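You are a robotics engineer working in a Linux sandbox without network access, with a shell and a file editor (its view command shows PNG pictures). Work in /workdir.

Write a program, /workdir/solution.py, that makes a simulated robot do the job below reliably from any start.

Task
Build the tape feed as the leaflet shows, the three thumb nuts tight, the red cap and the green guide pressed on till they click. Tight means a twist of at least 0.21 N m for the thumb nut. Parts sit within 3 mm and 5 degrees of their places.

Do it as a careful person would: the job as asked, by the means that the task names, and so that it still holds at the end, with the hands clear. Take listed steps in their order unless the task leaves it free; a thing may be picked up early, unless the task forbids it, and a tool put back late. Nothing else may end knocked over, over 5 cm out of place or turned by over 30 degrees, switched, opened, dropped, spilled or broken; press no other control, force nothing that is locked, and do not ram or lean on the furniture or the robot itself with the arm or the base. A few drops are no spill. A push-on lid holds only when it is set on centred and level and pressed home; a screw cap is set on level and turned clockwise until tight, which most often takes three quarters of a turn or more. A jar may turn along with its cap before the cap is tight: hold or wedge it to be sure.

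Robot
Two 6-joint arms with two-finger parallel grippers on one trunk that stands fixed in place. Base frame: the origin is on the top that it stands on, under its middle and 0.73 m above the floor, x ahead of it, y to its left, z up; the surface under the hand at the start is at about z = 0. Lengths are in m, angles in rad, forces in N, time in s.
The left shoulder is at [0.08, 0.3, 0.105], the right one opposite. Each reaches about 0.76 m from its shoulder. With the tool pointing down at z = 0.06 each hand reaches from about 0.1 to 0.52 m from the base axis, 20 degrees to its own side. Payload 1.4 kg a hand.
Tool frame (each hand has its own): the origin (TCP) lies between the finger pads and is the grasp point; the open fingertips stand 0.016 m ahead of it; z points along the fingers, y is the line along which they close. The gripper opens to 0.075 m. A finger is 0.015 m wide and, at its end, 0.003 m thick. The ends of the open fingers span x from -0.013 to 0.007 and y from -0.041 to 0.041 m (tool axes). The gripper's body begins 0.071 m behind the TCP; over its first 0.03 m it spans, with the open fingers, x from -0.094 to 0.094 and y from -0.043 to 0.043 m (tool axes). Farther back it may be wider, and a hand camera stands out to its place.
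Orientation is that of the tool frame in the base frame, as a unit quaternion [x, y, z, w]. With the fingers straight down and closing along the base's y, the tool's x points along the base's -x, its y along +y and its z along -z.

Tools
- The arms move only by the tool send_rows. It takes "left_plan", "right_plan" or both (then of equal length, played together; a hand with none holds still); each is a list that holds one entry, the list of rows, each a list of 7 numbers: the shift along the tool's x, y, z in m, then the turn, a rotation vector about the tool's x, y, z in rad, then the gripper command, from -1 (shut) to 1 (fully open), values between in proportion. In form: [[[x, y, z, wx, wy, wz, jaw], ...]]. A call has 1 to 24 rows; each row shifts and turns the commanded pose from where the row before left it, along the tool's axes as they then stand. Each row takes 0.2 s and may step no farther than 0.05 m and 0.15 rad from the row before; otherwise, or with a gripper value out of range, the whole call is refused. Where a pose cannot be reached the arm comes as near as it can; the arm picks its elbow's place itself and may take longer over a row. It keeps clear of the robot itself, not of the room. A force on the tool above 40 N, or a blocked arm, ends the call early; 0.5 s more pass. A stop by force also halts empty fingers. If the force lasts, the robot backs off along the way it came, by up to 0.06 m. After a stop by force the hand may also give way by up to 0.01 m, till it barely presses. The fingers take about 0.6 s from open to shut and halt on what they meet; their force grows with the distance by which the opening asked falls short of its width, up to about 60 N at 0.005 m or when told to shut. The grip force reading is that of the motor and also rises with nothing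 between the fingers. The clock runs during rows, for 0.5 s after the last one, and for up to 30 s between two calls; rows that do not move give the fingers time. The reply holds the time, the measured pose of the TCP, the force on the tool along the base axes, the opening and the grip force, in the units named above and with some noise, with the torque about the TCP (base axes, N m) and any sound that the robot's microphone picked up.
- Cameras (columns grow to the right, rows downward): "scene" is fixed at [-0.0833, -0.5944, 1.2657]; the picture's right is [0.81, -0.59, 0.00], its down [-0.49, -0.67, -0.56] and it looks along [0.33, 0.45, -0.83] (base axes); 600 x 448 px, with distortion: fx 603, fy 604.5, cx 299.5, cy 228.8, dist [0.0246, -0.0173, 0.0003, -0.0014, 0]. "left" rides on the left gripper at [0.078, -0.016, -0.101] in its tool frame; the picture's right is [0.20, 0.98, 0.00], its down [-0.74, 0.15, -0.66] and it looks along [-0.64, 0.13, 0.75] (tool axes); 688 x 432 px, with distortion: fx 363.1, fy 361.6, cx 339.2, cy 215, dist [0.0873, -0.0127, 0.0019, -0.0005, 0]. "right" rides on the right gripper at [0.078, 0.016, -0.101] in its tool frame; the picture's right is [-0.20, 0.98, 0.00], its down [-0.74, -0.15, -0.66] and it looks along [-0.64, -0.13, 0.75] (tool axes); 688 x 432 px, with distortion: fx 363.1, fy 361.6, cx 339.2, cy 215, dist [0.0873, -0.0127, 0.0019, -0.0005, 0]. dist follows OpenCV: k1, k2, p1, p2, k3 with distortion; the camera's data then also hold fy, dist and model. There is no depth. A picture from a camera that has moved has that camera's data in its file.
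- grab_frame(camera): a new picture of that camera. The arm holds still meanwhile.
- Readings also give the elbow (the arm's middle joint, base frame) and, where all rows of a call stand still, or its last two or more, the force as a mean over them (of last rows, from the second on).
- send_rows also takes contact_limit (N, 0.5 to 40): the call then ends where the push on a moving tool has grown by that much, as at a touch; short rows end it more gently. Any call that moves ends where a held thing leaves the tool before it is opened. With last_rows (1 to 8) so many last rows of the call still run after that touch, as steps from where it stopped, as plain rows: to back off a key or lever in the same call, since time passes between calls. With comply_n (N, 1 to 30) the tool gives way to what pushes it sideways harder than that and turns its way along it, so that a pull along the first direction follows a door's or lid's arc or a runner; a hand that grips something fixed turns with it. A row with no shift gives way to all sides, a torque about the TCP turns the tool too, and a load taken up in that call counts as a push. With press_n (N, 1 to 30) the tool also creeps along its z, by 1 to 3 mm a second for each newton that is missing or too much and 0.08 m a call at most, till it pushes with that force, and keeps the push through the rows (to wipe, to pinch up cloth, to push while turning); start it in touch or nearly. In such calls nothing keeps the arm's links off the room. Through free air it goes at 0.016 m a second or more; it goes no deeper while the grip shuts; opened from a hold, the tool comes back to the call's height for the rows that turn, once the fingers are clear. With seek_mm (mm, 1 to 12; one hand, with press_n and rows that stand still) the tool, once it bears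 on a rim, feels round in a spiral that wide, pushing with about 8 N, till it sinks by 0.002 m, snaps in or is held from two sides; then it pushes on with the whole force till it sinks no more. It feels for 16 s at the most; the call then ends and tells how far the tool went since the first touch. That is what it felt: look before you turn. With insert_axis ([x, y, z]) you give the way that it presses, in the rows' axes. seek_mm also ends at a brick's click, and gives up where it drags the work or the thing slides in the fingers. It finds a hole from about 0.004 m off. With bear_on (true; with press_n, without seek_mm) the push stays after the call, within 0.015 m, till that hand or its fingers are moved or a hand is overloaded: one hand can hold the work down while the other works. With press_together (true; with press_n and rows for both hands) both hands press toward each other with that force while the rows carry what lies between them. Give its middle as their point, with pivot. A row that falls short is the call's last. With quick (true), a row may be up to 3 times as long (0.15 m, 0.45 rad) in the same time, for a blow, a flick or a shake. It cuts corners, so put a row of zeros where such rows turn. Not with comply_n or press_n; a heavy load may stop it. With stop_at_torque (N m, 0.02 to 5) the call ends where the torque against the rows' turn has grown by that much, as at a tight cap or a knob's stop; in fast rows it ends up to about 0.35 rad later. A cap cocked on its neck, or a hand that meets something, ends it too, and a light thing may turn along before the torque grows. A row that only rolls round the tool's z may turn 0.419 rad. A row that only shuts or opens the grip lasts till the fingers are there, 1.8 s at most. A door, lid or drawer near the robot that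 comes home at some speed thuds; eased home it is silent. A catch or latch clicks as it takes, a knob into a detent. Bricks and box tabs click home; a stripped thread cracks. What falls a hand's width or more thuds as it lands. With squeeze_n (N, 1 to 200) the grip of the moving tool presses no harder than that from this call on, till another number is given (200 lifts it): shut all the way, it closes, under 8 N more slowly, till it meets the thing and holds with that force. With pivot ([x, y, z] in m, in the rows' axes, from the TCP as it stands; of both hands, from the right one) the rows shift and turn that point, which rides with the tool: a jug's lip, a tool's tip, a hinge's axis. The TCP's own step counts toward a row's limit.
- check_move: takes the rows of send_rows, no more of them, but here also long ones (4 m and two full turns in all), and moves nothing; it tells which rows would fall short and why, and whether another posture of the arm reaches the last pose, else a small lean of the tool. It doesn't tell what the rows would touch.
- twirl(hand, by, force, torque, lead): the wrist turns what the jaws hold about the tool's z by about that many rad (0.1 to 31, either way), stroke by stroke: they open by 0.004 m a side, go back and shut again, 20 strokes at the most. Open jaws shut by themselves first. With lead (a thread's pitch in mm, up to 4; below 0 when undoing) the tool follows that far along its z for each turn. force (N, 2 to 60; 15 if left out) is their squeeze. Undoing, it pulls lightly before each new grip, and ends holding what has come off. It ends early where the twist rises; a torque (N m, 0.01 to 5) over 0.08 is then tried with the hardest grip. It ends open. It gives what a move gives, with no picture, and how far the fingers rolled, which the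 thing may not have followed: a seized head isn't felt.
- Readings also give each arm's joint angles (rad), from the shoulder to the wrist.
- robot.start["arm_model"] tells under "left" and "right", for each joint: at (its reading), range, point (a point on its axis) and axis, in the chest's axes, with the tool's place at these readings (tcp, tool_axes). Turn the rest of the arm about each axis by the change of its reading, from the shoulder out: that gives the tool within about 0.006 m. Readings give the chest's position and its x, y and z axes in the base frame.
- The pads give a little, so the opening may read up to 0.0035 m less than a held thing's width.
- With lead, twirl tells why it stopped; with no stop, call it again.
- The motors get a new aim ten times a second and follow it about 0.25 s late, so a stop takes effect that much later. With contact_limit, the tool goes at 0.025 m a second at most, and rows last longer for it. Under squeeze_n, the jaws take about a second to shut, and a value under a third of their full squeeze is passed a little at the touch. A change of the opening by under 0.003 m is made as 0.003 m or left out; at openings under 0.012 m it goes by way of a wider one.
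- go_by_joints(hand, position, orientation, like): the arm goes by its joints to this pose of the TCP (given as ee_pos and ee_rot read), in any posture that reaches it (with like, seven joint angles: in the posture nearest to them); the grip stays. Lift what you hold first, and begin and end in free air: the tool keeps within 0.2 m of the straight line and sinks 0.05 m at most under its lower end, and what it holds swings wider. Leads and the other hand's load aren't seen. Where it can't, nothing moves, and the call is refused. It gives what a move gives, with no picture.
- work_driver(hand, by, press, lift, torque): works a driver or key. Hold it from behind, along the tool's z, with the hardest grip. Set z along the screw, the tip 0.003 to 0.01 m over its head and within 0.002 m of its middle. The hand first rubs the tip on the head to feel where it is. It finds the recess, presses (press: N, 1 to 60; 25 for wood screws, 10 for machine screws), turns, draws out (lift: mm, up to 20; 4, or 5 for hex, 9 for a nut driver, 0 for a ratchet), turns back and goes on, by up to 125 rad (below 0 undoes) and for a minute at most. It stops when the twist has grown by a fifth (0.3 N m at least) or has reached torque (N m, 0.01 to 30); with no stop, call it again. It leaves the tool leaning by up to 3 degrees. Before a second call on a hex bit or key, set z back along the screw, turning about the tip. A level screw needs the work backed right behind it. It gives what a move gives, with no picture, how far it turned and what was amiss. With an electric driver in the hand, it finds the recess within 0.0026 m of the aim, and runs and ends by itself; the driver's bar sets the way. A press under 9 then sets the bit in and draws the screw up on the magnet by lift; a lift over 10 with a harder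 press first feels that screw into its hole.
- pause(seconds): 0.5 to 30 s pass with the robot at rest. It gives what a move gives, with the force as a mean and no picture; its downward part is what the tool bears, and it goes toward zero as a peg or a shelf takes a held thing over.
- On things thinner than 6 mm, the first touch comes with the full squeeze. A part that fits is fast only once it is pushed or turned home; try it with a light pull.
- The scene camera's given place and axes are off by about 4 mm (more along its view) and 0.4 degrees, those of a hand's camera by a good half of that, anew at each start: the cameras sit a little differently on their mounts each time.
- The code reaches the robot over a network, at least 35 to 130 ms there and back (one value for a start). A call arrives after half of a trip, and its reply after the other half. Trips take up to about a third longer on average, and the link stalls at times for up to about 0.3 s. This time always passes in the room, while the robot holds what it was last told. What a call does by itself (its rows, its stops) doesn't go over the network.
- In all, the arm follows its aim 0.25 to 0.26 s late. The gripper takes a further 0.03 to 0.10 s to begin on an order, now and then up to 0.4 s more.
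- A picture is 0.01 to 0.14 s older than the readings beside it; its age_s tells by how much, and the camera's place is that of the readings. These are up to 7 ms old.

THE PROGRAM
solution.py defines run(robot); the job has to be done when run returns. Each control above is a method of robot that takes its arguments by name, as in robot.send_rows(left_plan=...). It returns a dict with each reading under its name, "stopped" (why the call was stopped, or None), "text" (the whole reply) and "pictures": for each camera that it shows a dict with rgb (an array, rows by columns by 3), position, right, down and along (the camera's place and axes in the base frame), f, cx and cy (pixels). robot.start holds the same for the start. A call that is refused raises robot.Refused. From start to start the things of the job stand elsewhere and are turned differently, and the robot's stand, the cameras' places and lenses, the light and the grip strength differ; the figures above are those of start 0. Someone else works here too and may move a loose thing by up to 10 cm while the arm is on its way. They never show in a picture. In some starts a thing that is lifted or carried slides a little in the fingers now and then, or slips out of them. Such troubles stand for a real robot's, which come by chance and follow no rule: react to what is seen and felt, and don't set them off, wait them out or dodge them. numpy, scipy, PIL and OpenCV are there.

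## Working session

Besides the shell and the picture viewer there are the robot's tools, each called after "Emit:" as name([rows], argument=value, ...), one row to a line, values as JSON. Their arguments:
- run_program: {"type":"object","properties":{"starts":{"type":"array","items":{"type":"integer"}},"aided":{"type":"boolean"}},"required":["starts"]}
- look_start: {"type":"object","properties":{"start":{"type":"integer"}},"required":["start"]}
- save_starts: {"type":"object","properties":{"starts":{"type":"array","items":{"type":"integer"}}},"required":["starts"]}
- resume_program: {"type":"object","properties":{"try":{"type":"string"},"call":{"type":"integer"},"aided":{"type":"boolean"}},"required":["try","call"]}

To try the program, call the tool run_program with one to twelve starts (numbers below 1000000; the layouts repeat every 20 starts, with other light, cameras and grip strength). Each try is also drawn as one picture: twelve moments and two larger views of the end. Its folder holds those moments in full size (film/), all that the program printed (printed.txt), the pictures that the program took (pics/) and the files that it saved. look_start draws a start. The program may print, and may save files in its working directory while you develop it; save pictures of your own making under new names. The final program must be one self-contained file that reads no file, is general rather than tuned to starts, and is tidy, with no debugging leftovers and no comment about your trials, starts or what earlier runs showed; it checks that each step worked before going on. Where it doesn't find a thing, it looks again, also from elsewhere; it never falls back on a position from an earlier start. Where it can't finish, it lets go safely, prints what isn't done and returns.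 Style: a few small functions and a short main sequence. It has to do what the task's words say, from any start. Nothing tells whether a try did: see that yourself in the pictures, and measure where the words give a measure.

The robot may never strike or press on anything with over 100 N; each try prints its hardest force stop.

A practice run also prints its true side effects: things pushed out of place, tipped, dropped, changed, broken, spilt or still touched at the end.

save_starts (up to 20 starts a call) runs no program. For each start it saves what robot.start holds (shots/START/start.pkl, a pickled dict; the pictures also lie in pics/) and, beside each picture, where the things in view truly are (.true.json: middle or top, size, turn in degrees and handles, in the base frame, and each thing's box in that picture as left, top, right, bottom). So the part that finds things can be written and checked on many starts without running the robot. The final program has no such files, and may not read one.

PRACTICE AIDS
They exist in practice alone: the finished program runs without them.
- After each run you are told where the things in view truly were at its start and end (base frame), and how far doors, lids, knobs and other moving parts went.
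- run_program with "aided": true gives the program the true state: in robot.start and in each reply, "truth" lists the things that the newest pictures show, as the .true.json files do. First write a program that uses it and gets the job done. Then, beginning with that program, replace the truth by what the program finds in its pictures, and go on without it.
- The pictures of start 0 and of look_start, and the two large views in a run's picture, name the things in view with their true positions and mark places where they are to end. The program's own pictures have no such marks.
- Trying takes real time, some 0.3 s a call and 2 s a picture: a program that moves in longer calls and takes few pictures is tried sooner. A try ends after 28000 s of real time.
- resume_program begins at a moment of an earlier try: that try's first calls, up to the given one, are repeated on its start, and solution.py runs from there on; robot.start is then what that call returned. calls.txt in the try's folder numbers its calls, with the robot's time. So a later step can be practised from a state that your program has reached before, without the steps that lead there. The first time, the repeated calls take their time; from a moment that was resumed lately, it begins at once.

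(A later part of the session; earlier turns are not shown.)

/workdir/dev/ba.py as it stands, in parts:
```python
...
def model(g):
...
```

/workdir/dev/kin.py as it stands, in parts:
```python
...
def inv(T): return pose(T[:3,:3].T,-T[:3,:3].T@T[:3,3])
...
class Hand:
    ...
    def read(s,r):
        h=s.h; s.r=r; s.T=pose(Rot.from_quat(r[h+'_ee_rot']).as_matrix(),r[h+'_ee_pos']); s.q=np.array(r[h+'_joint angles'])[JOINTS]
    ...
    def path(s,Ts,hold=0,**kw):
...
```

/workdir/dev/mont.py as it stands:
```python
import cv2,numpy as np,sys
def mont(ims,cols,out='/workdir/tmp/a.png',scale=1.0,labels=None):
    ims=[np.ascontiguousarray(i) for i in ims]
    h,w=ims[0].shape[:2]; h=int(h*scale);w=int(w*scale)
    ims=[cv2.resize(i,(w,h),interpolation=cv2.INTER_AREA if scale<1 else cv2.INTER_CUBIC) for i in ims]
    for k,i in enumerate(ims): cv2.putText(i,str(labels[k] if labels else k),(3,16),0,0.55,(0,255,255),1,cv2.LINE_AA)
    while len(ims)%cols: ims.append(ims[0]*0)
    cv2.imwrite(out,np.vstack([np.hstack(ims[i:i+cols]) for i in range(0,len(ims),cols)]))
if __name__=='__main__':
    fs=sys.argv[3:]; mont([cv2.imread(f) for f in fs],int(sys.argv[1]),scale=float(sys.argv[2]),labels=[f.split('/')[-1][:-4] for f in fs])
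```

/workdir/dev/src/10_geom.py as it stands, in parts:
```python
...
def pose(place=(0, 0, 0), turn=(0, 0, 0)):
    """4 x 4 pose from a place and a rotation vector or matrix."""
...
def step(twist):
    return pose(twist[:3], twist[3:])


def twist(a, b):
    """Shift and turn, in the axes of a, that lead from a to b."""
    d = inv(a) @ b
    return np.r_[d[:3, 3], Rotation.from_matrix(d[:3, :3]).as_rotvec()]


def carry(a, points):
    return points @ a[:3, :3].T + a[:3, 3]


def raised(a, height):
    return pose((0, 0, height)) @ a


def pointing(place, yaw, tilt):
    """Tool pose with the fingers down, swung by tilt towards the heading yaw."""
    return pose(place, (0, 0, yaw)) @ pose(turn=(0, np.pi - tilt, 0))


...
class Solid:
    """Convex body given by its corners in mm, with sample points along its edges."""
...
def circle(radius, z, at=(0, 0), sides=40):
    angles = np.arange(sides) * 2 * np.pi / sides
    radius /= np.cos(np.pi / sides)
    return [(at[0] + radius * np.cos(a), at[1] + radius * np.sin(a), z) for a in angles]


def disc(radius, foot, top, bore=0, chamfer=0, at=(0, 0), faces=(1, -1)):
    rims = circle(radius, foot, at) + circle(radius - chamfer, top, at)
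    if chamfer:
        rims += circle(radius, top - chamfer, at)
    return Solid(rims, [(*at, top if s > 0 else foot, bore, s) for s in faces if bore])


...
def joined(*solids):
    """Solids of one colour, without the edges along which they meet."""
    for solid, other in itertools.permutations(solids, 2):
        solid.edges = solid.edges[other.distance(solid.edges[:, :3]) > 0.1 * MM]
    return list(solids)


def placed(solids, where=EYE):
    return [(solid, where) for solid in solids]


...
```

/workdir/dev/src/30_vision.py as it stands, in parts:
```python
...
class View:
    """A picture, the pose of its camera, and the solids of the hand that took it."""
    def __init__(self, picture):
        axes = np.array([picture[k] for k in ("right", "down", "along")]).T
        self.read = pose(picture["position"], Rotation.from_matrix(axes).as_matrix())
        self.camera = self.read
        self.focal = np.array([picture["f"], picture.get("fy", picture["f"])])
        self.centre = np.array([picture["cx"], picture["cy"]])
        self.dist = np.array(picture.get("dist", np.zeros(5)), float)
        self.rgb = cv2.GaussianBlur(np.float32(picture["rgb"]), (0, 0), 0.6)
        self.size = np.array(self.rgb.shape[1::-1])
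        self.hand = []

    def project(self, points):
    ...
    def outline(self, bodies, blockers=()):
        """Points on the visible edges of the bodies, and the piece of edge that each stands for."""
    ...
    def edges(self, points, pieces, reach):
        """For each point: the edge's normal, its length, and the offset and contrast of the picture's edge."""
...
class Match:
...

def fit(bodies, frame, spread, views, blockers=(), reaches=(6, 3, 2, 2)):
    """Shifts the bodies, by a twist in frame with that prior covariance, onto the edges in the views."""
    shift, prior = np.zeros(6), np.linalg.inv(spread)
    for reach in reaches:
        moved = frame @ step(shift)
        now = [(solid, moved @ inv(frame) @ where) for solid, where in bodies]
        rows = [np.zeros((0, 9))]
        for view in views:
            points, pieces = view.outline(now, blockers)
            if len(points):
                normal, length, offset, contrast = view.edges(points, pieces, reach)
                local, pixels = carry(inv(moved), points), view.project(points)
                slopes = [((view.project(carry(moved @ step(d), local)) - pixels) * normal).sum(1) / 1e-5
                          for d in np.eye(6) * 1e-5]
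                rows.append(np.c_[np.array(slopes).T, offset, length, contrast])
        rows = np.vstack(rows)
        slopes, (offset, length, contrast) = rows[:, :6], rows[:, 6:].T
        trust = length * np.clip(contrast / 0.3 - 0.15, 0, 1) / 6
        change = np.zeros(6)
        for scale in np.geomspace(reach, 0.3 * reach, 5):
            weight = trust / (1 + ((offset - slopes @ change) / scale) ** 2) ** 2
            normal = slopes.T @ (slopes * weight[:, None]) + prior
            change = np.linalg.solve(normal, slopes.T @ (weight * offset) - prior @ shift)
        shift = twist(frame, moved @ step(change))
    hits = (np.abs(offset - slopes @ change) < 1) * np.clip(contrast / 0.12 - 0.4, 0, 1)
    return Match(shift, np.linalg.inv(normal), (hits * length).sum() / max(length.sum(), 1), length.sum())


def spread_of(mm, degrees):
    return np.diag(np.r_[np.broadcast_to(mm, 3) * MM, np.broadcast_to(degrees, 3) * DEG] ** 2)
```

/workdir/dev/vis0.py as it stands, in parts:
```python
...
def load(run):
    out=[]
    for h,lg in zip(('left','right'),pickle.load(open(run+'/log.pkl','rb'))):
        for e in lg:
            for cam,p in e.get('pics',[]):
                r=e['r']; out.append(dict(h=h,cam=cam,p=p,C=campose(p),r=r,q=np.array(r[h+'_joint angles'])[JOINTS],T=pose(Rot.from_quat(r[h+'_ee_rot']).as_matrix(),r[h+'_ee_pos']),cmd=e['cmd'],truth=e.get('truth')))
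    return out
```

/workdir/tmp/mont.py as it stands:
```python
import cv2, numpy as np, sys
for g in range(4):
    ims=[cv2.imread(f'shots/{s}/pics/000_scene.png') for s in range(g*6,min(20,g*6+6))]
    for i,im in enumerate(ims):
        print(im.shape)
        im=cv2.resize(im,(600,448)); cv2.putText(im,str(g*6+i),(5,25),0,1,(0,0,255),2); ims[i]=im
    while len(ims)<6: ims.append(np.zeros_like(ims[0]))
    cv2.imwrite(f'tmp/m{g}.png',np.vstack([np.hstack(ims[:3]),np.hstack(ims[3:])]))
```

```bash
cd /workdir
cat > dev/src/20_shapes.py <<'E'

# ---------------------------------------------------------------- the work and the hand, in mm

# The fixture's frame lies on the table under the middle of the plate.
BOARD = box((-84.5, 190.5), (-470, 470), (0, 9.3))
PLATE = box((-65, 65), (-170, 170), (9.3, 19.5))
SOCKET = box((-10.5, 10.5), (-162.5, -141.5), (19.5, 31.3))
STAND = box((45, 185), (-411, -219), (9.3, 15))
PINS = {"spindle": (0, 108, 78.2), "far pillar": (0, 22, 75.2), "near pillar": (0, -118, 75.2),
        "far pin": (11, -13, 68), "middle pin": (-11, -48, 74), "near pin": (11, -83, 68)}
FIXTURE = [BOARD, PLATE, SOCKET, *(disc(4, 19.5, z, chamfer=1.4, at=(x, y)) for x, y, z in PINS.values())]

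# Cross sections of a finger in the tool's frame: z, back and front x, inner and outer y.
SECTIONS = [(16, -1.9, 6.1, 0, 2.5), (14, -7.1, 6.1, 0, 3.2), (-11.3, -29.4, 6.1, 0.8, 7.6),
            (-53.2, -67.7, 6.1, 3.9, 25.1)]
FINGERS = {side: joined(*(Solid([(x, side * y, row[0]) for row in SECTIONS[i:i + 2] for x in row[1:3] for y in row[3:]])
                          for i in range(3))) for side in (1, -1)}
KNUCKLES = {side: box((-100, 8), (3 * side, 28 * side), (-75, -55)) for side in (1, -1)}
PALM = [box((-94, 10), (-50, 50), (-101, -71)), box((10, 100), (-43, 43), (-135, -93)),
        disc(34, -210, -101, at=(-44, 0))]


def fingers(width, tool=EYE):
    return [body for side in (1, -1) for body in placed(FINGERS[side], tool @ pose((0, side * width / 2, 0)))]


def jaws(width, tool=EYE):
    return fingers(width, tool) + [(KNUCKLES[side], tool @ pose((0, side * width / 2, 0))) for side in (1, -1)]
E
cat > dev/src/40_arm.py <<'E'

# ---------------------------------------------------------------- the arms

OPEN = 0.075
LAG = np.array([3.5, 8, 7, 4.5, 4.5, 4]) * 1e-3     # by which friction keeps a moving joint behind its aim
# Standard deviations of what the readings miss: joint zeros, sag, play, the stand, the tool, and a local rest.
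UNKNOWN = np.r_[[0.03] * 6, [0.02] * 6, [0.003] * 6, 0.01, 0.01, 0.004, 0.01, 0.01, 0.02,
                [0.0007] * 3, [0.003] * 3, [0.0005] * 3, [0.002] * 3]
FLIP = np.diag([-1.0, 1, -1])


class Chain:
    """Kinematics of an arm: a swing, three joints in one plane, the wrist's yaw and its roll."""

    def __init__(self, model, chest):
        at, self.limits, points, axes = (np.delete(model[k], 2, 0) for k in ("at", "range", "point", "axis"))
        wrist = points[5] + axes[5] * ((points[4] - points[5]) @ axes[5])
        flat = [complex(p[2], norm((p - points[0])[:2])) for p in (*points[1:4], wrist)]
        self.foot = points[0] * (1, 1, 0) + chest
        self.shoulder = flat[0]
        self.links = np.diff(flat) * np.exp(-1j * np.cumsum(at[1:4]))
        self.wrist = np.array(model["tool_axes"]) @ (wrist - model["tcp"])

    def forward(self, q):
        flat = self.shoulder + self.links @ np.exp(1j * np.cumsum(q[1:4]))
        swing = pose(self.foot, (0, 0, -q[0])) @ pose((flat.imag, 0, flat.real), (0, q[1:4].sum() - np.pi, 0))
        hand = pose(turn=(q[4] - np.pi / 2, 0, 0)) @ pose(turn=(0, 0, q[5])) @ pose(-FLIP @ self.wrist, FLIP)
        return swing @ hand

    def joints(self, tool):
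        """Joint angles for a pose; out of reach, those of the stretched arm."""
        x, y, z = carry(tool, self.wrist) - self.foot
        swing = -np.arctan2(y, x)
        r = pose(turn=(0, 0, swing))[:3, :3] @ tool[:3, :3] @ FLIP
        pitch = np.arctan2(r[0, 2], r[2, 2]) + np.pi
        upper, fore, last = self.links
        span = complex(z, np.hypot(x, y)) - self.shoulder - last * np.exp(1j * pitch)
        bend = (abs(span) ** 2 - abs(upper) ** 2 - abs(fore) ** 2) / (2 * abs(upper * fore))
        elbow = np.arccos(np.clip(bend, -1, 1)) - np.angle(fore / upper)
        lift = np.angle(span / (upper + fore * np.exp(1j * elbow)))
        return np.array([swing, lift, elbow, pitch - lift - elbow, np.arccos(r[1, 2]), np.arctan2(r[1, 0], r[1, 1])])

    def levers(self, q):
        """The torque of the hand's weight about each joint, as a share of the largest."""
        heights = [carry(self.forward(q + d), np.array([-0.02, 0, -0.13]))[2] for d in np.eye(7, 6) * 1e-4]
        return (heights[:6] - heights[6]) / 1e-4 / 0.3


class Arm:
    """An arm with its camera. A Kalman filter learns from every picture where the tool truly is."""

    def __init__(self, robot, side):
        self.robot, self.side = robot, side
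        self.chain = Chain(robot.start["arm_model"][side], robot.start["chest position"])
        self.error, self.doubt = np.zeros(len(UNKNOWN)), np.diag(UNKNOWN ** 2)
        self.jaw, self.command = OPEN, None
        self.note(robot.start)
        self.seen_at = self.q
        view = View(robot.start["pictures"][side])
        self.mount = self.told_mount = view.camera = inv(self.chain.forward(self.q)) @ view.read
        match = fit(fingers(self.width), self.mount, spread_of(2.5, 0.3), view, reaches=(10, 6, 3, 2, 2))
        self.mount = self.mount @ inv(step(match.shift))

    def note(self, reply):
        turn = Rotation.from_quat(reply[f"{self.side}_ee_rot"]).as_matrix()
        self.q = self.chain.joints(pose(reply[f"{self.side}_ee_pos"], turn))
        self.width = reply[f"{self.side}_width"]
        self.reply = reply
        return reply

    def actual(self, error):
        play = 0 if self.command is None else np.clip((self.chain.joints(self.command) - self.q) / 0.004, -1, 1)
        q = self.q + error[:6] + error[6:12] * self.chain.levers(self.q) + error[12:18] * play
        return step(error[18:24]) @ self.chain.forward(q) @ step(error[24:30] + error[30:])

    @property
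    def tool(self):
        return self.actual(self.error)

    def joints(self, tool, play=0):
        """The joint readings at which the tool truly has that pose."""
        error = self.error
        q = self.chain.joints(inv(step(error[18:24])) @ tool @ inv(step(error[24:30] + error[30:])))
        return q - error[:6] - error[6:12] * self.chain.levers(q - error[:6]) - error[12:18] * play

    def snap(self):
        view = View(self.robot.grab_frame(camera=self.side)["pictures"][self.side])
        self.q = self.chain.joints(view.read @ inv(self.told_mount))
        fade = np.ones(len(UNKNOWN))
        fade[30:] = np.exp(-norm(self.q - self.seen_at) / 0.4)
        self.error, self.seen_at = self.error * fade, self.q
        self.doubt = self.doubt * np.outer(fade, fade) + np.diag((1 - fade ** 2) * UNKNOWN ** 2)
        return self.aim(view)

    def aim(self, view):
        tool = self.tool
        view.camera, view.hand = tool @ self.mount, jaws(self.width, tool)
        return view

    def slopes(self):
        tool = self.tool
        return np.array([twist(tool, self.actual(self.error + d)) for d in np.eye(len(UNKNOWN)) * 1e-5]).T / 1e-5

    def learn(self, view, landmarks, blockers=(), reaches=(6, 3, 2, 2)):
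        """Corrects the tool's pose by the edges of the landmarks in the view."""
        slopes = self.slopes()
        spread = slopes @ self.doubt @ slopes.T
        match = fit(landmarks, self.tool, spread, view, blockers, reaches)
        gain = self.doubt @ slopes.T @ np.linalg.inv(spread)
        self.error = self.error + gain @ twist(step(match.shift), EYE)
        self.doubt = self.doubt - gain @ (spread - match.spread) @ gain.T
        self.aim(view)
        return match
E
python3 - <<'E'
import re
p='/workdir/dev/src/30_vision.py'; s=open(p).read()
a=s.index('def fit('); b=s.index('def spread_of')
s=s[:a]+'''def fit(bodies, frame, spread, view, blockers=(), reaches=(6, 3, 2, 2)):
    """Shifts the bodies, by a twist in frame with that prior covariance, onto the edges in the view."""
    shift, prior = np.zeros(6), np.linalg.inv(spread)
    for reach in reaches:
        moved = frame @ step(shift)
        points, pieces = view.outline([(solid, moved @ inv(frame) @ where) for solid, where in bodies], blockers)
        if not len(points):
            return Match(np.zeros(6), spread, 0, 0)
        normal, length, offset, contrast = view.edges(points, pieces, reach)
        local, pixels = carry(inv(moved), points), view.project(points)
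        slopes = np.array([((view.project(carry(moved @ step(d), local)) - pixels) * normal).sum(1) / 1e-5
                           for d in np.eye(6) * 1e-5]).T
        trust = length * np.clip(contrast / 0.3 - 0.15, 0, 1) / 6
        trust *= min(1, 60 / (trust.sum() + 1e-9))
        change = np.zeros(6)
        for scale in np.geomspace(reach, 0.3 * reach, 5):
            weight = trust / (1 + ((offset - slopes @ change) / scale) ** 2) ** 2
            normal = slopes.T @ (slopes * weight[:, None]) + prior
            change = np.linalg.solve(normal, slopes.T @ (weight * offset) - prior @ shift)
        shift = twist(frame, moved @ step(change))
    hits = (np.abs(offset - slopes @ change) < 1) * np.clip(contrast / 0.12 - 0.4, 0, 1)
    return Match(shift, np.linalg.inv(normal), hits @ length / length.sum(), length.sum())


'''+s[b:]
s=s.replace("self.size = np.array(self.rgb.shape[1::-1])","self.size = np.array(self.rgb.shape[1::-1]) * (1, 0.8)       # below that the palm hides all")
open(p,'w').write(s)
E
cat > dev/lib.py <<'E'
import glob,pickle,sys,json,os,time
sys.path.insert(0,'/workdir/dev')
for _f in sorted(glob.glob('/workdir/dev/src/*.py')): exec(compile(open(_f).read(),_f,'exec'))
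from mont import mont
np.set_printoptions(precision=2,suppress=True,linewidth=200)
def overlay(view,bodies,blockers=(),scale=2,im=None,col=(255,0,255),gamma=.8):
    if im is None: im=cv2.resize((255*(np.clip(view.rgb,0,255)/255)**gamma).astype(np.uint8)[...,::-1],None,fx=scale,fy=scale,interpolation=cv2.INTER_CUBIC)
    if bodies:
        pts,_=view.outline(bodies,blockers)
        for u in view.project(pts): cv2.circle(im,tuple(int(16*((a+.5)*scale-.5)) for a in u),12,col,-1,cv2.LINE_AA,4)
    return im
def crop(view,im,point,half=60,scale=2):
    u=(view.project(np.array(point,float))*scale).astype(int); h=int(half*scale); im=cv2.copyMakeBorder(im,h,h,h,h,cv2.BORDER_CONSTANT); u=np.clip(u,0,np.array(im.shape[1::-1])-2*h)
    return im[u[1]:u[1]+2*h,u[0]:u[0]+2*h]
E
cat > dev/t1.py <<'E'
from lib import *
from vis0 import load
class Fake: pass
rb=Fake(); rb.start=pickle.load(open('../shots/0/start.pkl','rb'))
F=pose((.335,.145,0)); ims=[]
for side in('left','right'):
    t=time.time(); arm=Arm(rb,side); print(twist(arm.told_mount,arm.mount)*1000,time.time()-t)
    v=arm.aim(View(rb.start['pictures'][side])); h=v.hand; v.hand=[]; ims.append(overlay(v,h))
    for e in load('../runs/004_start0'):
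        if e['h']!=side: continue
        arm.note(e['r']); arm.command=e['cmd']; q1=arm.q
        rb.grab_frame=lambda camera:{'pictures':{side:e['p']}}
        t=time.time(); v=arm.snap(); m=arm.learn(v,placed(FIXTURE,F),reaches=(20,10,6,3,2,2) if arm.doubt[0,0]>.029**2 else (8,4,2,2))
        print(m.shift*1000,np.sqrt(np.diag(m.spread))*1000,'%.2f %d %.2fs'%(m.support,m.length,time.time()-t),np.abs(q1-e['q']).max().round(4),np.abs(q1-arm.q).max().round(4))
    print(arm.error.reshape(6,6)*1000); ims.append(overlay(v,placed(FIXTURE,F)))
mont(ims,2,scale=.6)
E
cd dev; python3 t1.py
```

```text
[ 1.39  0.35 -2.04  0.76  0.69 -1.33] 0.029356718063354492
[  0.48  -4.62  -1.87 -23.74  24.12 -16.36] [0.59 0.33 0.35 2.35 3.55 1.76] 0.64 883 0.08s 0.0013 0.0047
[ 0.4  -0.82  0.49  4.62  4.3  -7.92] [0.95 1.07 1.37 5.27 7.9  3.33] 0.53 1837 0.08s 0.0018 0.0015
[-1.68  2.59  0.89 10.96 -4.04 -3.26] [0.49 0.61 0.83 4.31 3.64 1.72] 0.64 1893 0.09s 0.0018 0.0056
[-2.38  0.26 -2.07  1.31 -6.02  4.24] [0.86 0.54 1.11 4.17 5.77 2.76] 0.55 1721 0.08s 0.0015 0.0008
[ 0.23 -0.4   0.73 -3.43  0.66  0.23] [0.5  0.44 0.81 3.61 5.1  2.13] 0.39 1892 0.07s 0.0033 0.0016
[-0.81  2.19  0.08  3.66  2.08 -1.18] [0.4  0.45 0.82 3.57 3.19 1.99] 0.56 1194 0.06s 0.0023 0.0056
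[-0.53 -0.68 -1.83 -0.91 -1.13  1.53] [0.61 0.48 0.43 2.6  2.8  1.84] 0.55 1506 0.07s 0.0013 0.005
[ 0.82 -0.58 -0.45 -0.3   3.3   0.28] [0.44 0.42 0.53 3.08 4.17 2.27] 0.53 1175 0.07s 0.0014 0.0061
[ 0.03 -0.69  1.22  1.56  0.31  0.29] [0.45 0.25 0.34 1.83 2.87 1.81] 0.43 934 0.06s 0.0012 0.0032
[ 0.16  0.62 -0.03 -0.43 -2.72  0.  ] [0.34 0.33 0.37 2.1  2.71 1.37] 0.57 1492 0.07s 0.0013 0.007
[ 0.15  0.7  -0.3  -0.09 -0.13 -2.41] [0.44 0.41 0.62 2.7  3.16 1.57] 0.55 1316 0.06s 0.002 0.004
[-0.45 -0.42 -0.23  0.85 -1.06 -0.11] [0.44 0.41 0.65 2.92 3.96 1.98] 0.60 1494 0.06s 0.002 0.003
[ 0.14  0.99  0.18 -3.8   0.76  0.92] [0.48 0.42 0.62 3.41 3.27 1.6 ] 0.57 1837 0.07s 0.0017 0.0073
[ 0.23 -1.26  0.21  4.02 -3.32  0.47] [0.44 0.48 0.52 2.32 2.23 1.61] 0.55 1798 0.08s 0.0015 0.0052
[ 0.04 -0.79  0.11 -0.07  1.33  1.74] [0.4  0.36 0.33 2.76 2.95 1.85] 0.64 757 0.06s 0.0019 0.0054
[-0.45 -2.03  0.5   3.12 -0.98  1.6 ] [0.49 0.42 0.72 3.32 3.27 1.8 ] 0.66 1045 0.06s 0.0017 0.0053
[-0.99  1.16 -0.93 -1.76 -0.74  0.37] [0.37 0.39 0.54 2.76 2.71 1.72] 0.49 1991 0.07s 0.0016 0.0054
[ 0.09  0.55 -0.37 -1.6   0.   -0.55] [0.42 0.36 0.49 2.22 2.43 1.49] 0.62 1280 0.07s 0.001 0.0047
[-0.   -0.75  0.52  0.56 -0.05  0.91] [0.47 0.38 0.72 2.83 3.16 1.8 ] 0.57 1182 0.06s 0.0022 0.0053
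[-0.16  0.03  0.35 -1.23 -0.32 -1.41] [0.5  0.26 0.3  1.85 2.23 1.37] 0.54 1102 0.06s 0.0014 0.004
[-0.4  -0.47 -0.15  0.6  -1.34  0.99] [0.46 0.47 0.57 2.23 2.32 1.61] 0.57 1646 0.07s 0.0023 0.0055
[ 0.19 -0.24  0.97  3.9   0.51  0.33] [0.29 0.37 0.46 2.06 2.2  1.49] 0.50 1638 0.07s 0.0013 0.0051
[ 0.89  0.65  0.4  -1.6   2.37  0.12] [0.38 0.37 0.47 2.2  2.65 1.66] 0.47 1795 0.07s 0.001 0.0015
[ 1.96  0.39  0.34  0.24  4.11 -1.38] [0.34 0.28 0.6  2.33 2.51 1.89] 0.55 915 0.06s 0.0008 0.0038
[-0.86 -0.7  -0.32  0.71 -1.32  0.77] [0.3  0.28 0.46 2.29 2.65 1.62] 0.62 1727 0.06s 0.0021 0.0027
[ 0.16  0.05  0.24 -0.49  0.25  0.67] [0.45 0.37 0.58 2.46 2.92 1.59] 0.59 1434 0.07s 0.0029 0.0019
[[ -9.46 -15.05  -4.44   2.07 -15.33 -25.57]
 [  0.   -13.31   3.47 -30.36 -22.23  -0.12]
 [ -2.01   2.76  -1.36  -1.63  -2.29  -0.68]
 [ -0.18  -1.46  -0.53   5.15  13.66   3.27]
 [  0.86   0.42  -0.65   2.23  -1.7   -0.07]
 [  0.12   0.17  -0.03  -0.06   0.12  -0.67]]
[ 1.14 -0.73  3.2   0.03 -0.96 -1.06] 0.020217180252075195
[  5.93   1.06  -3.49 -14.11  19.45  -0.15] [0.48 0.54 0.63 3.68 4.91 3.45] 0.69 1517 0.09s 3.0831 0.0072
[ 0.63 -2.18  2.07 -2.42 -1.94 -1.35] [0.79 0.67 0.77 3.51 4.7  2.59] 0.78 1000 0.06s 1.573 0.004
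[-0.85 -0.73 -0.54  3.82 -4.35 -1.78] [0.62 0.54 0.95 3.22 4.01 1.95] 0.69 1413 0.07s 2.0217 0.0084
[ 0.02 -0.53  0.25  1.    1.12 -1.42] [0.76 0.65 0.81 3.   3.1  1.61] 0.81 955 0.06s 1.9949 0.0039
[-0.23  1.46 -0.23 -0.11  0.07 -0.15] [0.3  0.35 0.53 2.96 3.61 2.15] 0.61 1670 0.07s 3.2811 0.0069
[-0.26  0.09  0.03  0.65 -0.04  0.83] [0.3  0.35 0.48 2.54 3.2  2.04] 0.62 1669 0.08s 3.025 0.007
[ 0.02 -0.4  -0.33  1.91 -1.38  0.44] [0.67 0.51 0.7  2.42 3.2  1.87] 0.71 1332 0.07s 1.5267 0.004
[ 0.69  0.47  0.67 -0.34  2.99  0.25] [0.52 0.56 0.7  2.6  3.25 2.09] 0.49 1666 0.07s 1.9446 0.002
[-0.45  0.02 -0.59  0.73 -2.21 -0.8 ] [0.7  0.58 1.   2.3  3.26 1.87] 0.61 1234 0.07s 1.677 0.0054
[ 0.55  1.1   0.35  0.81  1.53 -0.51] [0.41 0.41 0.52 2.49 2.86 1.93] 0.70 1579 0.07s 3.7435 0.0095
[ 0.94  1.44 -0.1  -3.94  8.43 -0.12] [0.5  0.68 0.93 3.02 2.23 1.34] 0.80 1504 0.08s 3.2362 0.0085
[ 0.06 -0.78 -0.11 -0.31 -0.97  0.15] [0.32 0.26 0.33 2.12 2.73 2.04] 0.62 1130 0.06s 3.4132 0.0071
[-0.43  0.1   0.2  -0.27 -0.65 -1.74] [0.4  0.61 0.75 2.65 1.94 1.23] 0.78 1407 0.08s 3.348 0.0087
[-0.42  0.38 -0.13 -1.62 -0.45  1.32] [0.45 0.49 0.59 2.44 2.65 1.95] 0.60 1843 0.07s 2.139 0.0014
[[  4.25  10.44 -16.72  18.85 -13.49   3.82]
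 [  0.     0.62 -14.72 -10.17  -7.75  -0.14]
 [ -1.88   1.16   0.71  -1.27  -1.53  -1.66]
 [  2.85  -0.58  -4.09  -1.74 -13.37   1.67]
 [ -0.41   0.37  -0.13   0.23   0.55  -0.33]
 [  0.24  -0.19   0.06   0.94   0.28  -0.52]]
```

View /workdir/tmp/a.png

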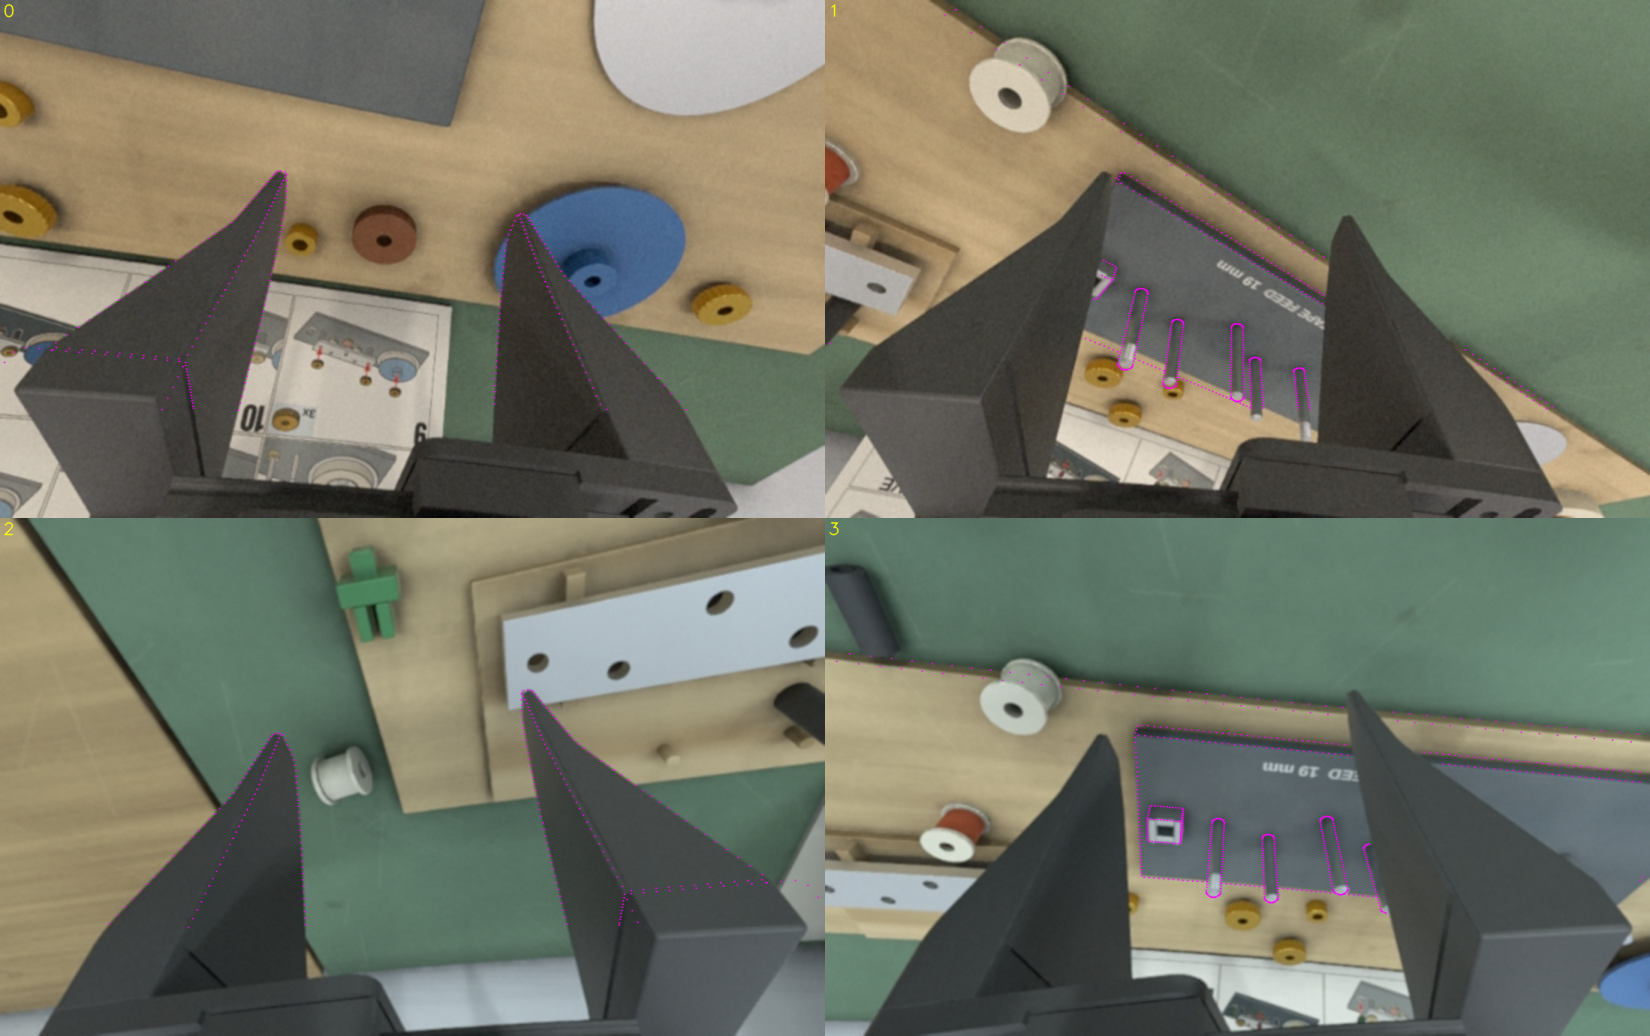

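```bash
cd /workdir; cat > dev/build.sh <<'E'
#!/bin/bash
# build.sh [tail files...]  -> solution.py
cd /workdir; cat dev/src/*.py "$@" > solution.py
E
chmod +x dev/build.sh
cat > dev/x1.py <<'E'

def rows_to(arm,qs,hold=0):
    rows=[]
    for q in qs:
        a=arm.chain.joints(arm.command)
        for n in range(1,60):
            Ts=[arm.chain.forward(a+(q-a)*i/n) for i in range(n+1)]; w=np.array([twist(A,B) for A,B in zip(Ts,Ts[1:])])
            if norm(w[:,:3],axis=1).max()<.04 and norm(w[:,3:],axis=1).max()<.13: break
        rows+=[[*map(float,x),1] for x in w]; arm.command=Ts[-1]
    rows+=[[0]*6+[1]]*hold
    for i in range(0,len(rows),24): arm.note(arm.robot.send_rows(**{arm.side+'_plan':[rows[i:i+24]]}))
def run(robot):
    np.set_printoptions(precision=1,suppress=True,linewidth=200)
    arm=Arm(robot,'left'); C=arm.chain; rng=np.random.default_rng(1)
    def rep(tag,T): print('%-8s'%tag,(C.joints(T)-arm.q)*1000,(C.forward(arm.q)[:3,3]-T[:3,3])*1000,'t',arm.reply['t'])
    for p,yaw,tilt in(((.33,.13,.09),-.5,0),((.45,.2,.09),1.0,.3),((.29,.3,.09),0.3,0)):
        T=pointing(p,yaw,tilt); H=raised(T,.04); qT=C.joints(T)
        arm.note(robot.go_by_joints(hand='left',position=list(H[:3,3]),orientation=list(Rotation.from_matrix(H[:3,:3]).as_quat()))); arm.command=H
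        rows_to(arm,[qT]); rep('plain',T)
        for s in(.5,1,2,4): arm.note(robot.pause(seconds=s)); rep('pause',T)
        qH=C.joints(raised(T,.02)); sg=np.sign(qT-qH); qH=qT-sg*np.maximum(abs(qT-qH),.02); lag=LAG*sg
        for k in range(4):
            rows_to(arm,[qH,qH,(qH+qT)/2+lag,qT+lag],2); rep('runup',T)
            if k: lag=lag+(qT-arm.q)
        for amp,n in((.02,10),(.015,16),(.02,16)):
            rows_to(arm,[qH,qH,qT]+[qT+amp*(1-i/n)*(-1)**i*sg for i in range(n)]+[qT],2); rep('dither',T)
        rows_to(arm,[qH,qH,qT],2); rep('plain',T); cmd=qT.copy()
        for k in range(5):
            cmd=cmd+(qT-arm.q); rows_to(arm,[cmd],2); rep('integ',T)
E
dev/build.sh dev/x1.py
```

```text
(no output)
```

Emit:
run_program(starts=[0])

```text
start 0: the program ran to its end; ended at 119 s after 57 calls; force stops 0; side effects: none; picture: runs/007_start0/film.png
truly, at the start (base frame, m): brake ring middle [0.475, 0.297, 0.014], turned -73.0 degrees; reel platter middle [0.32, 0.415, 0.019], turned -90.0 degrees; small tape reel middle [0.362, 0.579, 0.019], turned -178.0 degrees; reel cover middle [0.465, 0.415, 0.024], turned -90.0 degrees; brass spacer middle [0.446, -0.04, 0.014], turned 127.0 degrees; guide roller middle [0.481, -0.354, 0.014], turned -169.0 degrees; brass spacer middle [0.488, 0.249, 0.014], turned -165.0 degrees; brass spacer middle [0.435, 0.115, 0.014], turned 95.0 degrees; guide roller middle [0.252, -0.081, 0.022], turned -139.0 degrees; pillar sleeve middle [0.224, -0.153, 0.007], turned -90.0 degrees; pillar sleeve middle [0.473, -0.116, 0.034], turned -153.0 degrees; roller bridge middle [0.42, -0.17, 0.029], turned -90.0 degrees; thumb nut middle [0.445, 0.055, 0.016], turned 163.0 degrees; thumb nut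 middle [0.496, 0.103, 0.016], turned 152.0 degrees; thumb nut middle [0.484, 0.515, 0.016], turned -12.0 degrees; oil cap middle [0.325, -0.286, 0.017], turned 46.0 degrees
truly, at the end (base frame, m): brake ring middle [0.475, 0.297, 0.014], turned -73.0 degrees; reel platter middle [0.32, 0.415, 0.019], turned -90.0 degrees; small tape reel middle [0.362, 0.579, 0.019], turned -178.0 degrees; reel cover middle [0.465, 0.415, 0.024], turned -90.0 degrees; brass spacer middle [0.446, -0.04, 0.014], turned 127.0 degrees; guide roller middle [0.481, -0.354, 0.014], turned -169.0 degrees; brass spacer middle [0.488, 0.249, 0.014], turned -165.0 degrees; brass spacer middle [0.435, 0.115, 0.014], turned 95.0 degrees; guide roller middle [0.252, -0.081, 0.022], turned -139.0 degrees; pillar sleeve middle [0.224, -0.153, 0.007], turned -90.0 degrees; pillar sleeve middle [0.473, -0.116, 0.034], turned -153.0 degrees; roller bridge middle [0.42, -0.17, 0.029], turned -90.0 degrees; thumb nut middle [0.445, 0.055, 0.016], turned 163.0 degrees; thumb nut middle [0.496, 0.103, 0.016], turned 152.0 degrees; thumb nut middle [0.484, 0.515, 0.016], turned -12.0 degrees; oil cap middle [0.325, -0.286, 0.017], turned 46.0 degrees
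0.1 -0.1 -1.9] [-0.8  0.  -1.7] t 37.2
integ    [ 0.8 -3.  -2.9  0.2  1.8 -1.9] [-0.7  0.3 -1.5] t 38.3
integ    [ 0.9 -4.  -0.8 -1.   1.8  6.4] [-0.3  0.5 -1.3] t 39.5
plain    [ 0.2  2.8  4.1 -2.2  5.6 -0.8] [ 0.3 -1.   2.1] t 41.4
pause    [-1.5  1.6  5.2 -4.   4.  -2.7] [ 0.1 -1.4  1.9] t 42.4
pause    [-1.3  1.7  5.  -3.8  4.  -2.5] [ 0.1 -1.3  1.9] t 44.0
pause    [-1.3  2.1  4.  -3.3  4.  -2.5] [ 0.  -1.3  1.8] t 46.5
pause    [-1.2  3.   1.8 -2.   4.  -2.4] [-0.2 -1.2  1.6] t 51.0
runup    [-2.3 -4.5  5.8 -9.6  1.  -0.4] [-1.2 -0.8 -0.3] t 52.8
runup    [ 0.8 -3.4 -1.4 -1.6  2.4  0.1] [-0.8  0.1 -1.7] t 54.5
runup    [-2.  -2.7  9.5 -4.8 -0.4  0.4] [ 0.9 -1.   1.4] t 56.3
runup    [-1.4 -1.  -8.6  2.7 -0.5 -2. ] [-1.5 -0.1 -2.6] t 58.0
dither   [-1.  -0.9 -0.8 -2.2  2.4 -1.3] [-0.9 -0.6 -0.6] t 61.8
dither   [ 0.1 -1.6 -5.8  2.3  1.  -0.3] [-0.9  0.1 -2.1] t 66.9
dither   [-1.1 -0.8 -1.  -2.1 -0.4 -1.4] [-0.8 -0.2 -0.6] t 71.8
plain    [ 0.6 -8.4  5.3 -6.1 -0.4 -0.3] [-0.2  0.4 -1.9] t 73.4
integ    [ 0.2 -1.2 -8.   7.4  1.1  2. ] [-0.3  0.  -2.5] t 74.5
integ    [ 0.3 -1.8 -6.3  1.6 -0.4 -0.3] [-1.1  0.5 -2.3] t 75.7
integ    [-1.  -0.   5.5 -3.6 -0.2 -0.4] [ 0.4 -0.5  1.4] t 76.8
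integ    [-0.3  4.3  0.1  3.6 -0.3  0.3] [ 0.9 -0.3  1.7] t 78.0
integ    [-0.8  1.6  2.5 -4.6 -0.4  1.2] [-0.6 -0.1  1.2] t 79.1
plain    [-1.6  3.4 11.7 -7.5 -4.8 -4.9] [1.5 0.3 3.4] t 81.1
pause    [-1.2  3.8 11.7 -7.9 -4.8 -4.5] [1.4 0.4 3.5] t 82.2
pause    [-1.2  4.1 10.9 -7.5 -4.8 -4.5] [1.3 0.4 3.4] t 83.7
pause    [-1.2  4.5 10.2 -7.1 -4.8 -4.5] [1.2 0.4 3.3] t 86.2
pause    [-1.1  5.2  9.1 -6.7 -4.8 -4.4] [1.  0.4 3.2] t 90.8
runup    [ 0.5  4.8 -3.2 -2.1 -4.  -2.8] [-1.3  0.6  0.4] t 92.5
runup    [-0.9 -0.7  3.2 -4.7 -1.8 -4. ] [-0.2 -0.1  0.7] t 94.3
runup    [-2.9 -2.5 -4.6  5.2  0.2  0. ] [-0.1 -0.7 -1.7] t 96.0
runup    [-1.5  3.1 -1.2  2.1 -0.4  1.4] [ 0.2 -0.2  0.3] t 97.8
dither   [-0.8 -2.1 -0.2  0.1 -1.8  2.1] [-0.1  0.2 -0.5] t 101.5
dither   [-0.8  0.5 -3.6 -0.9  0.4  0.1] [-1.2 -0.3 -0.6] t 106.5
dither   [-0.8 -0.3 -0.4 -1.5 -1.8  0.2] [-0.5  0.1 -0.1] t 111.4
plain    [-3.7  4.4  4.9 -1.4 -0.8 -0.8] [ 1.1 -0.7  2. ] t 113.0
integ    [-0.2  0.9 -7.6  2.5 -1.6 -1.2] [-1.5  0.1 -1.5] t 114.1
integ    [ 1.  -2.1 -6.9  1.1  0.8 -0.1] [-1.7  0.  -1.9] t 115.2
integ    [-1.6 -2.  -1.9 -0.1  0.4  1.3] [-0.6 -0.4 -0.8] t 116.4
integ    [-1.  -2.2  3.  -0.8  0.  -0. ] [ 0.6 -0.2  0.2] t 117.5
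integ    [ 0.5 -2.2  3.1 -0.8  0.   1.4] [0.6 0.2 0.2] t 118.7
```

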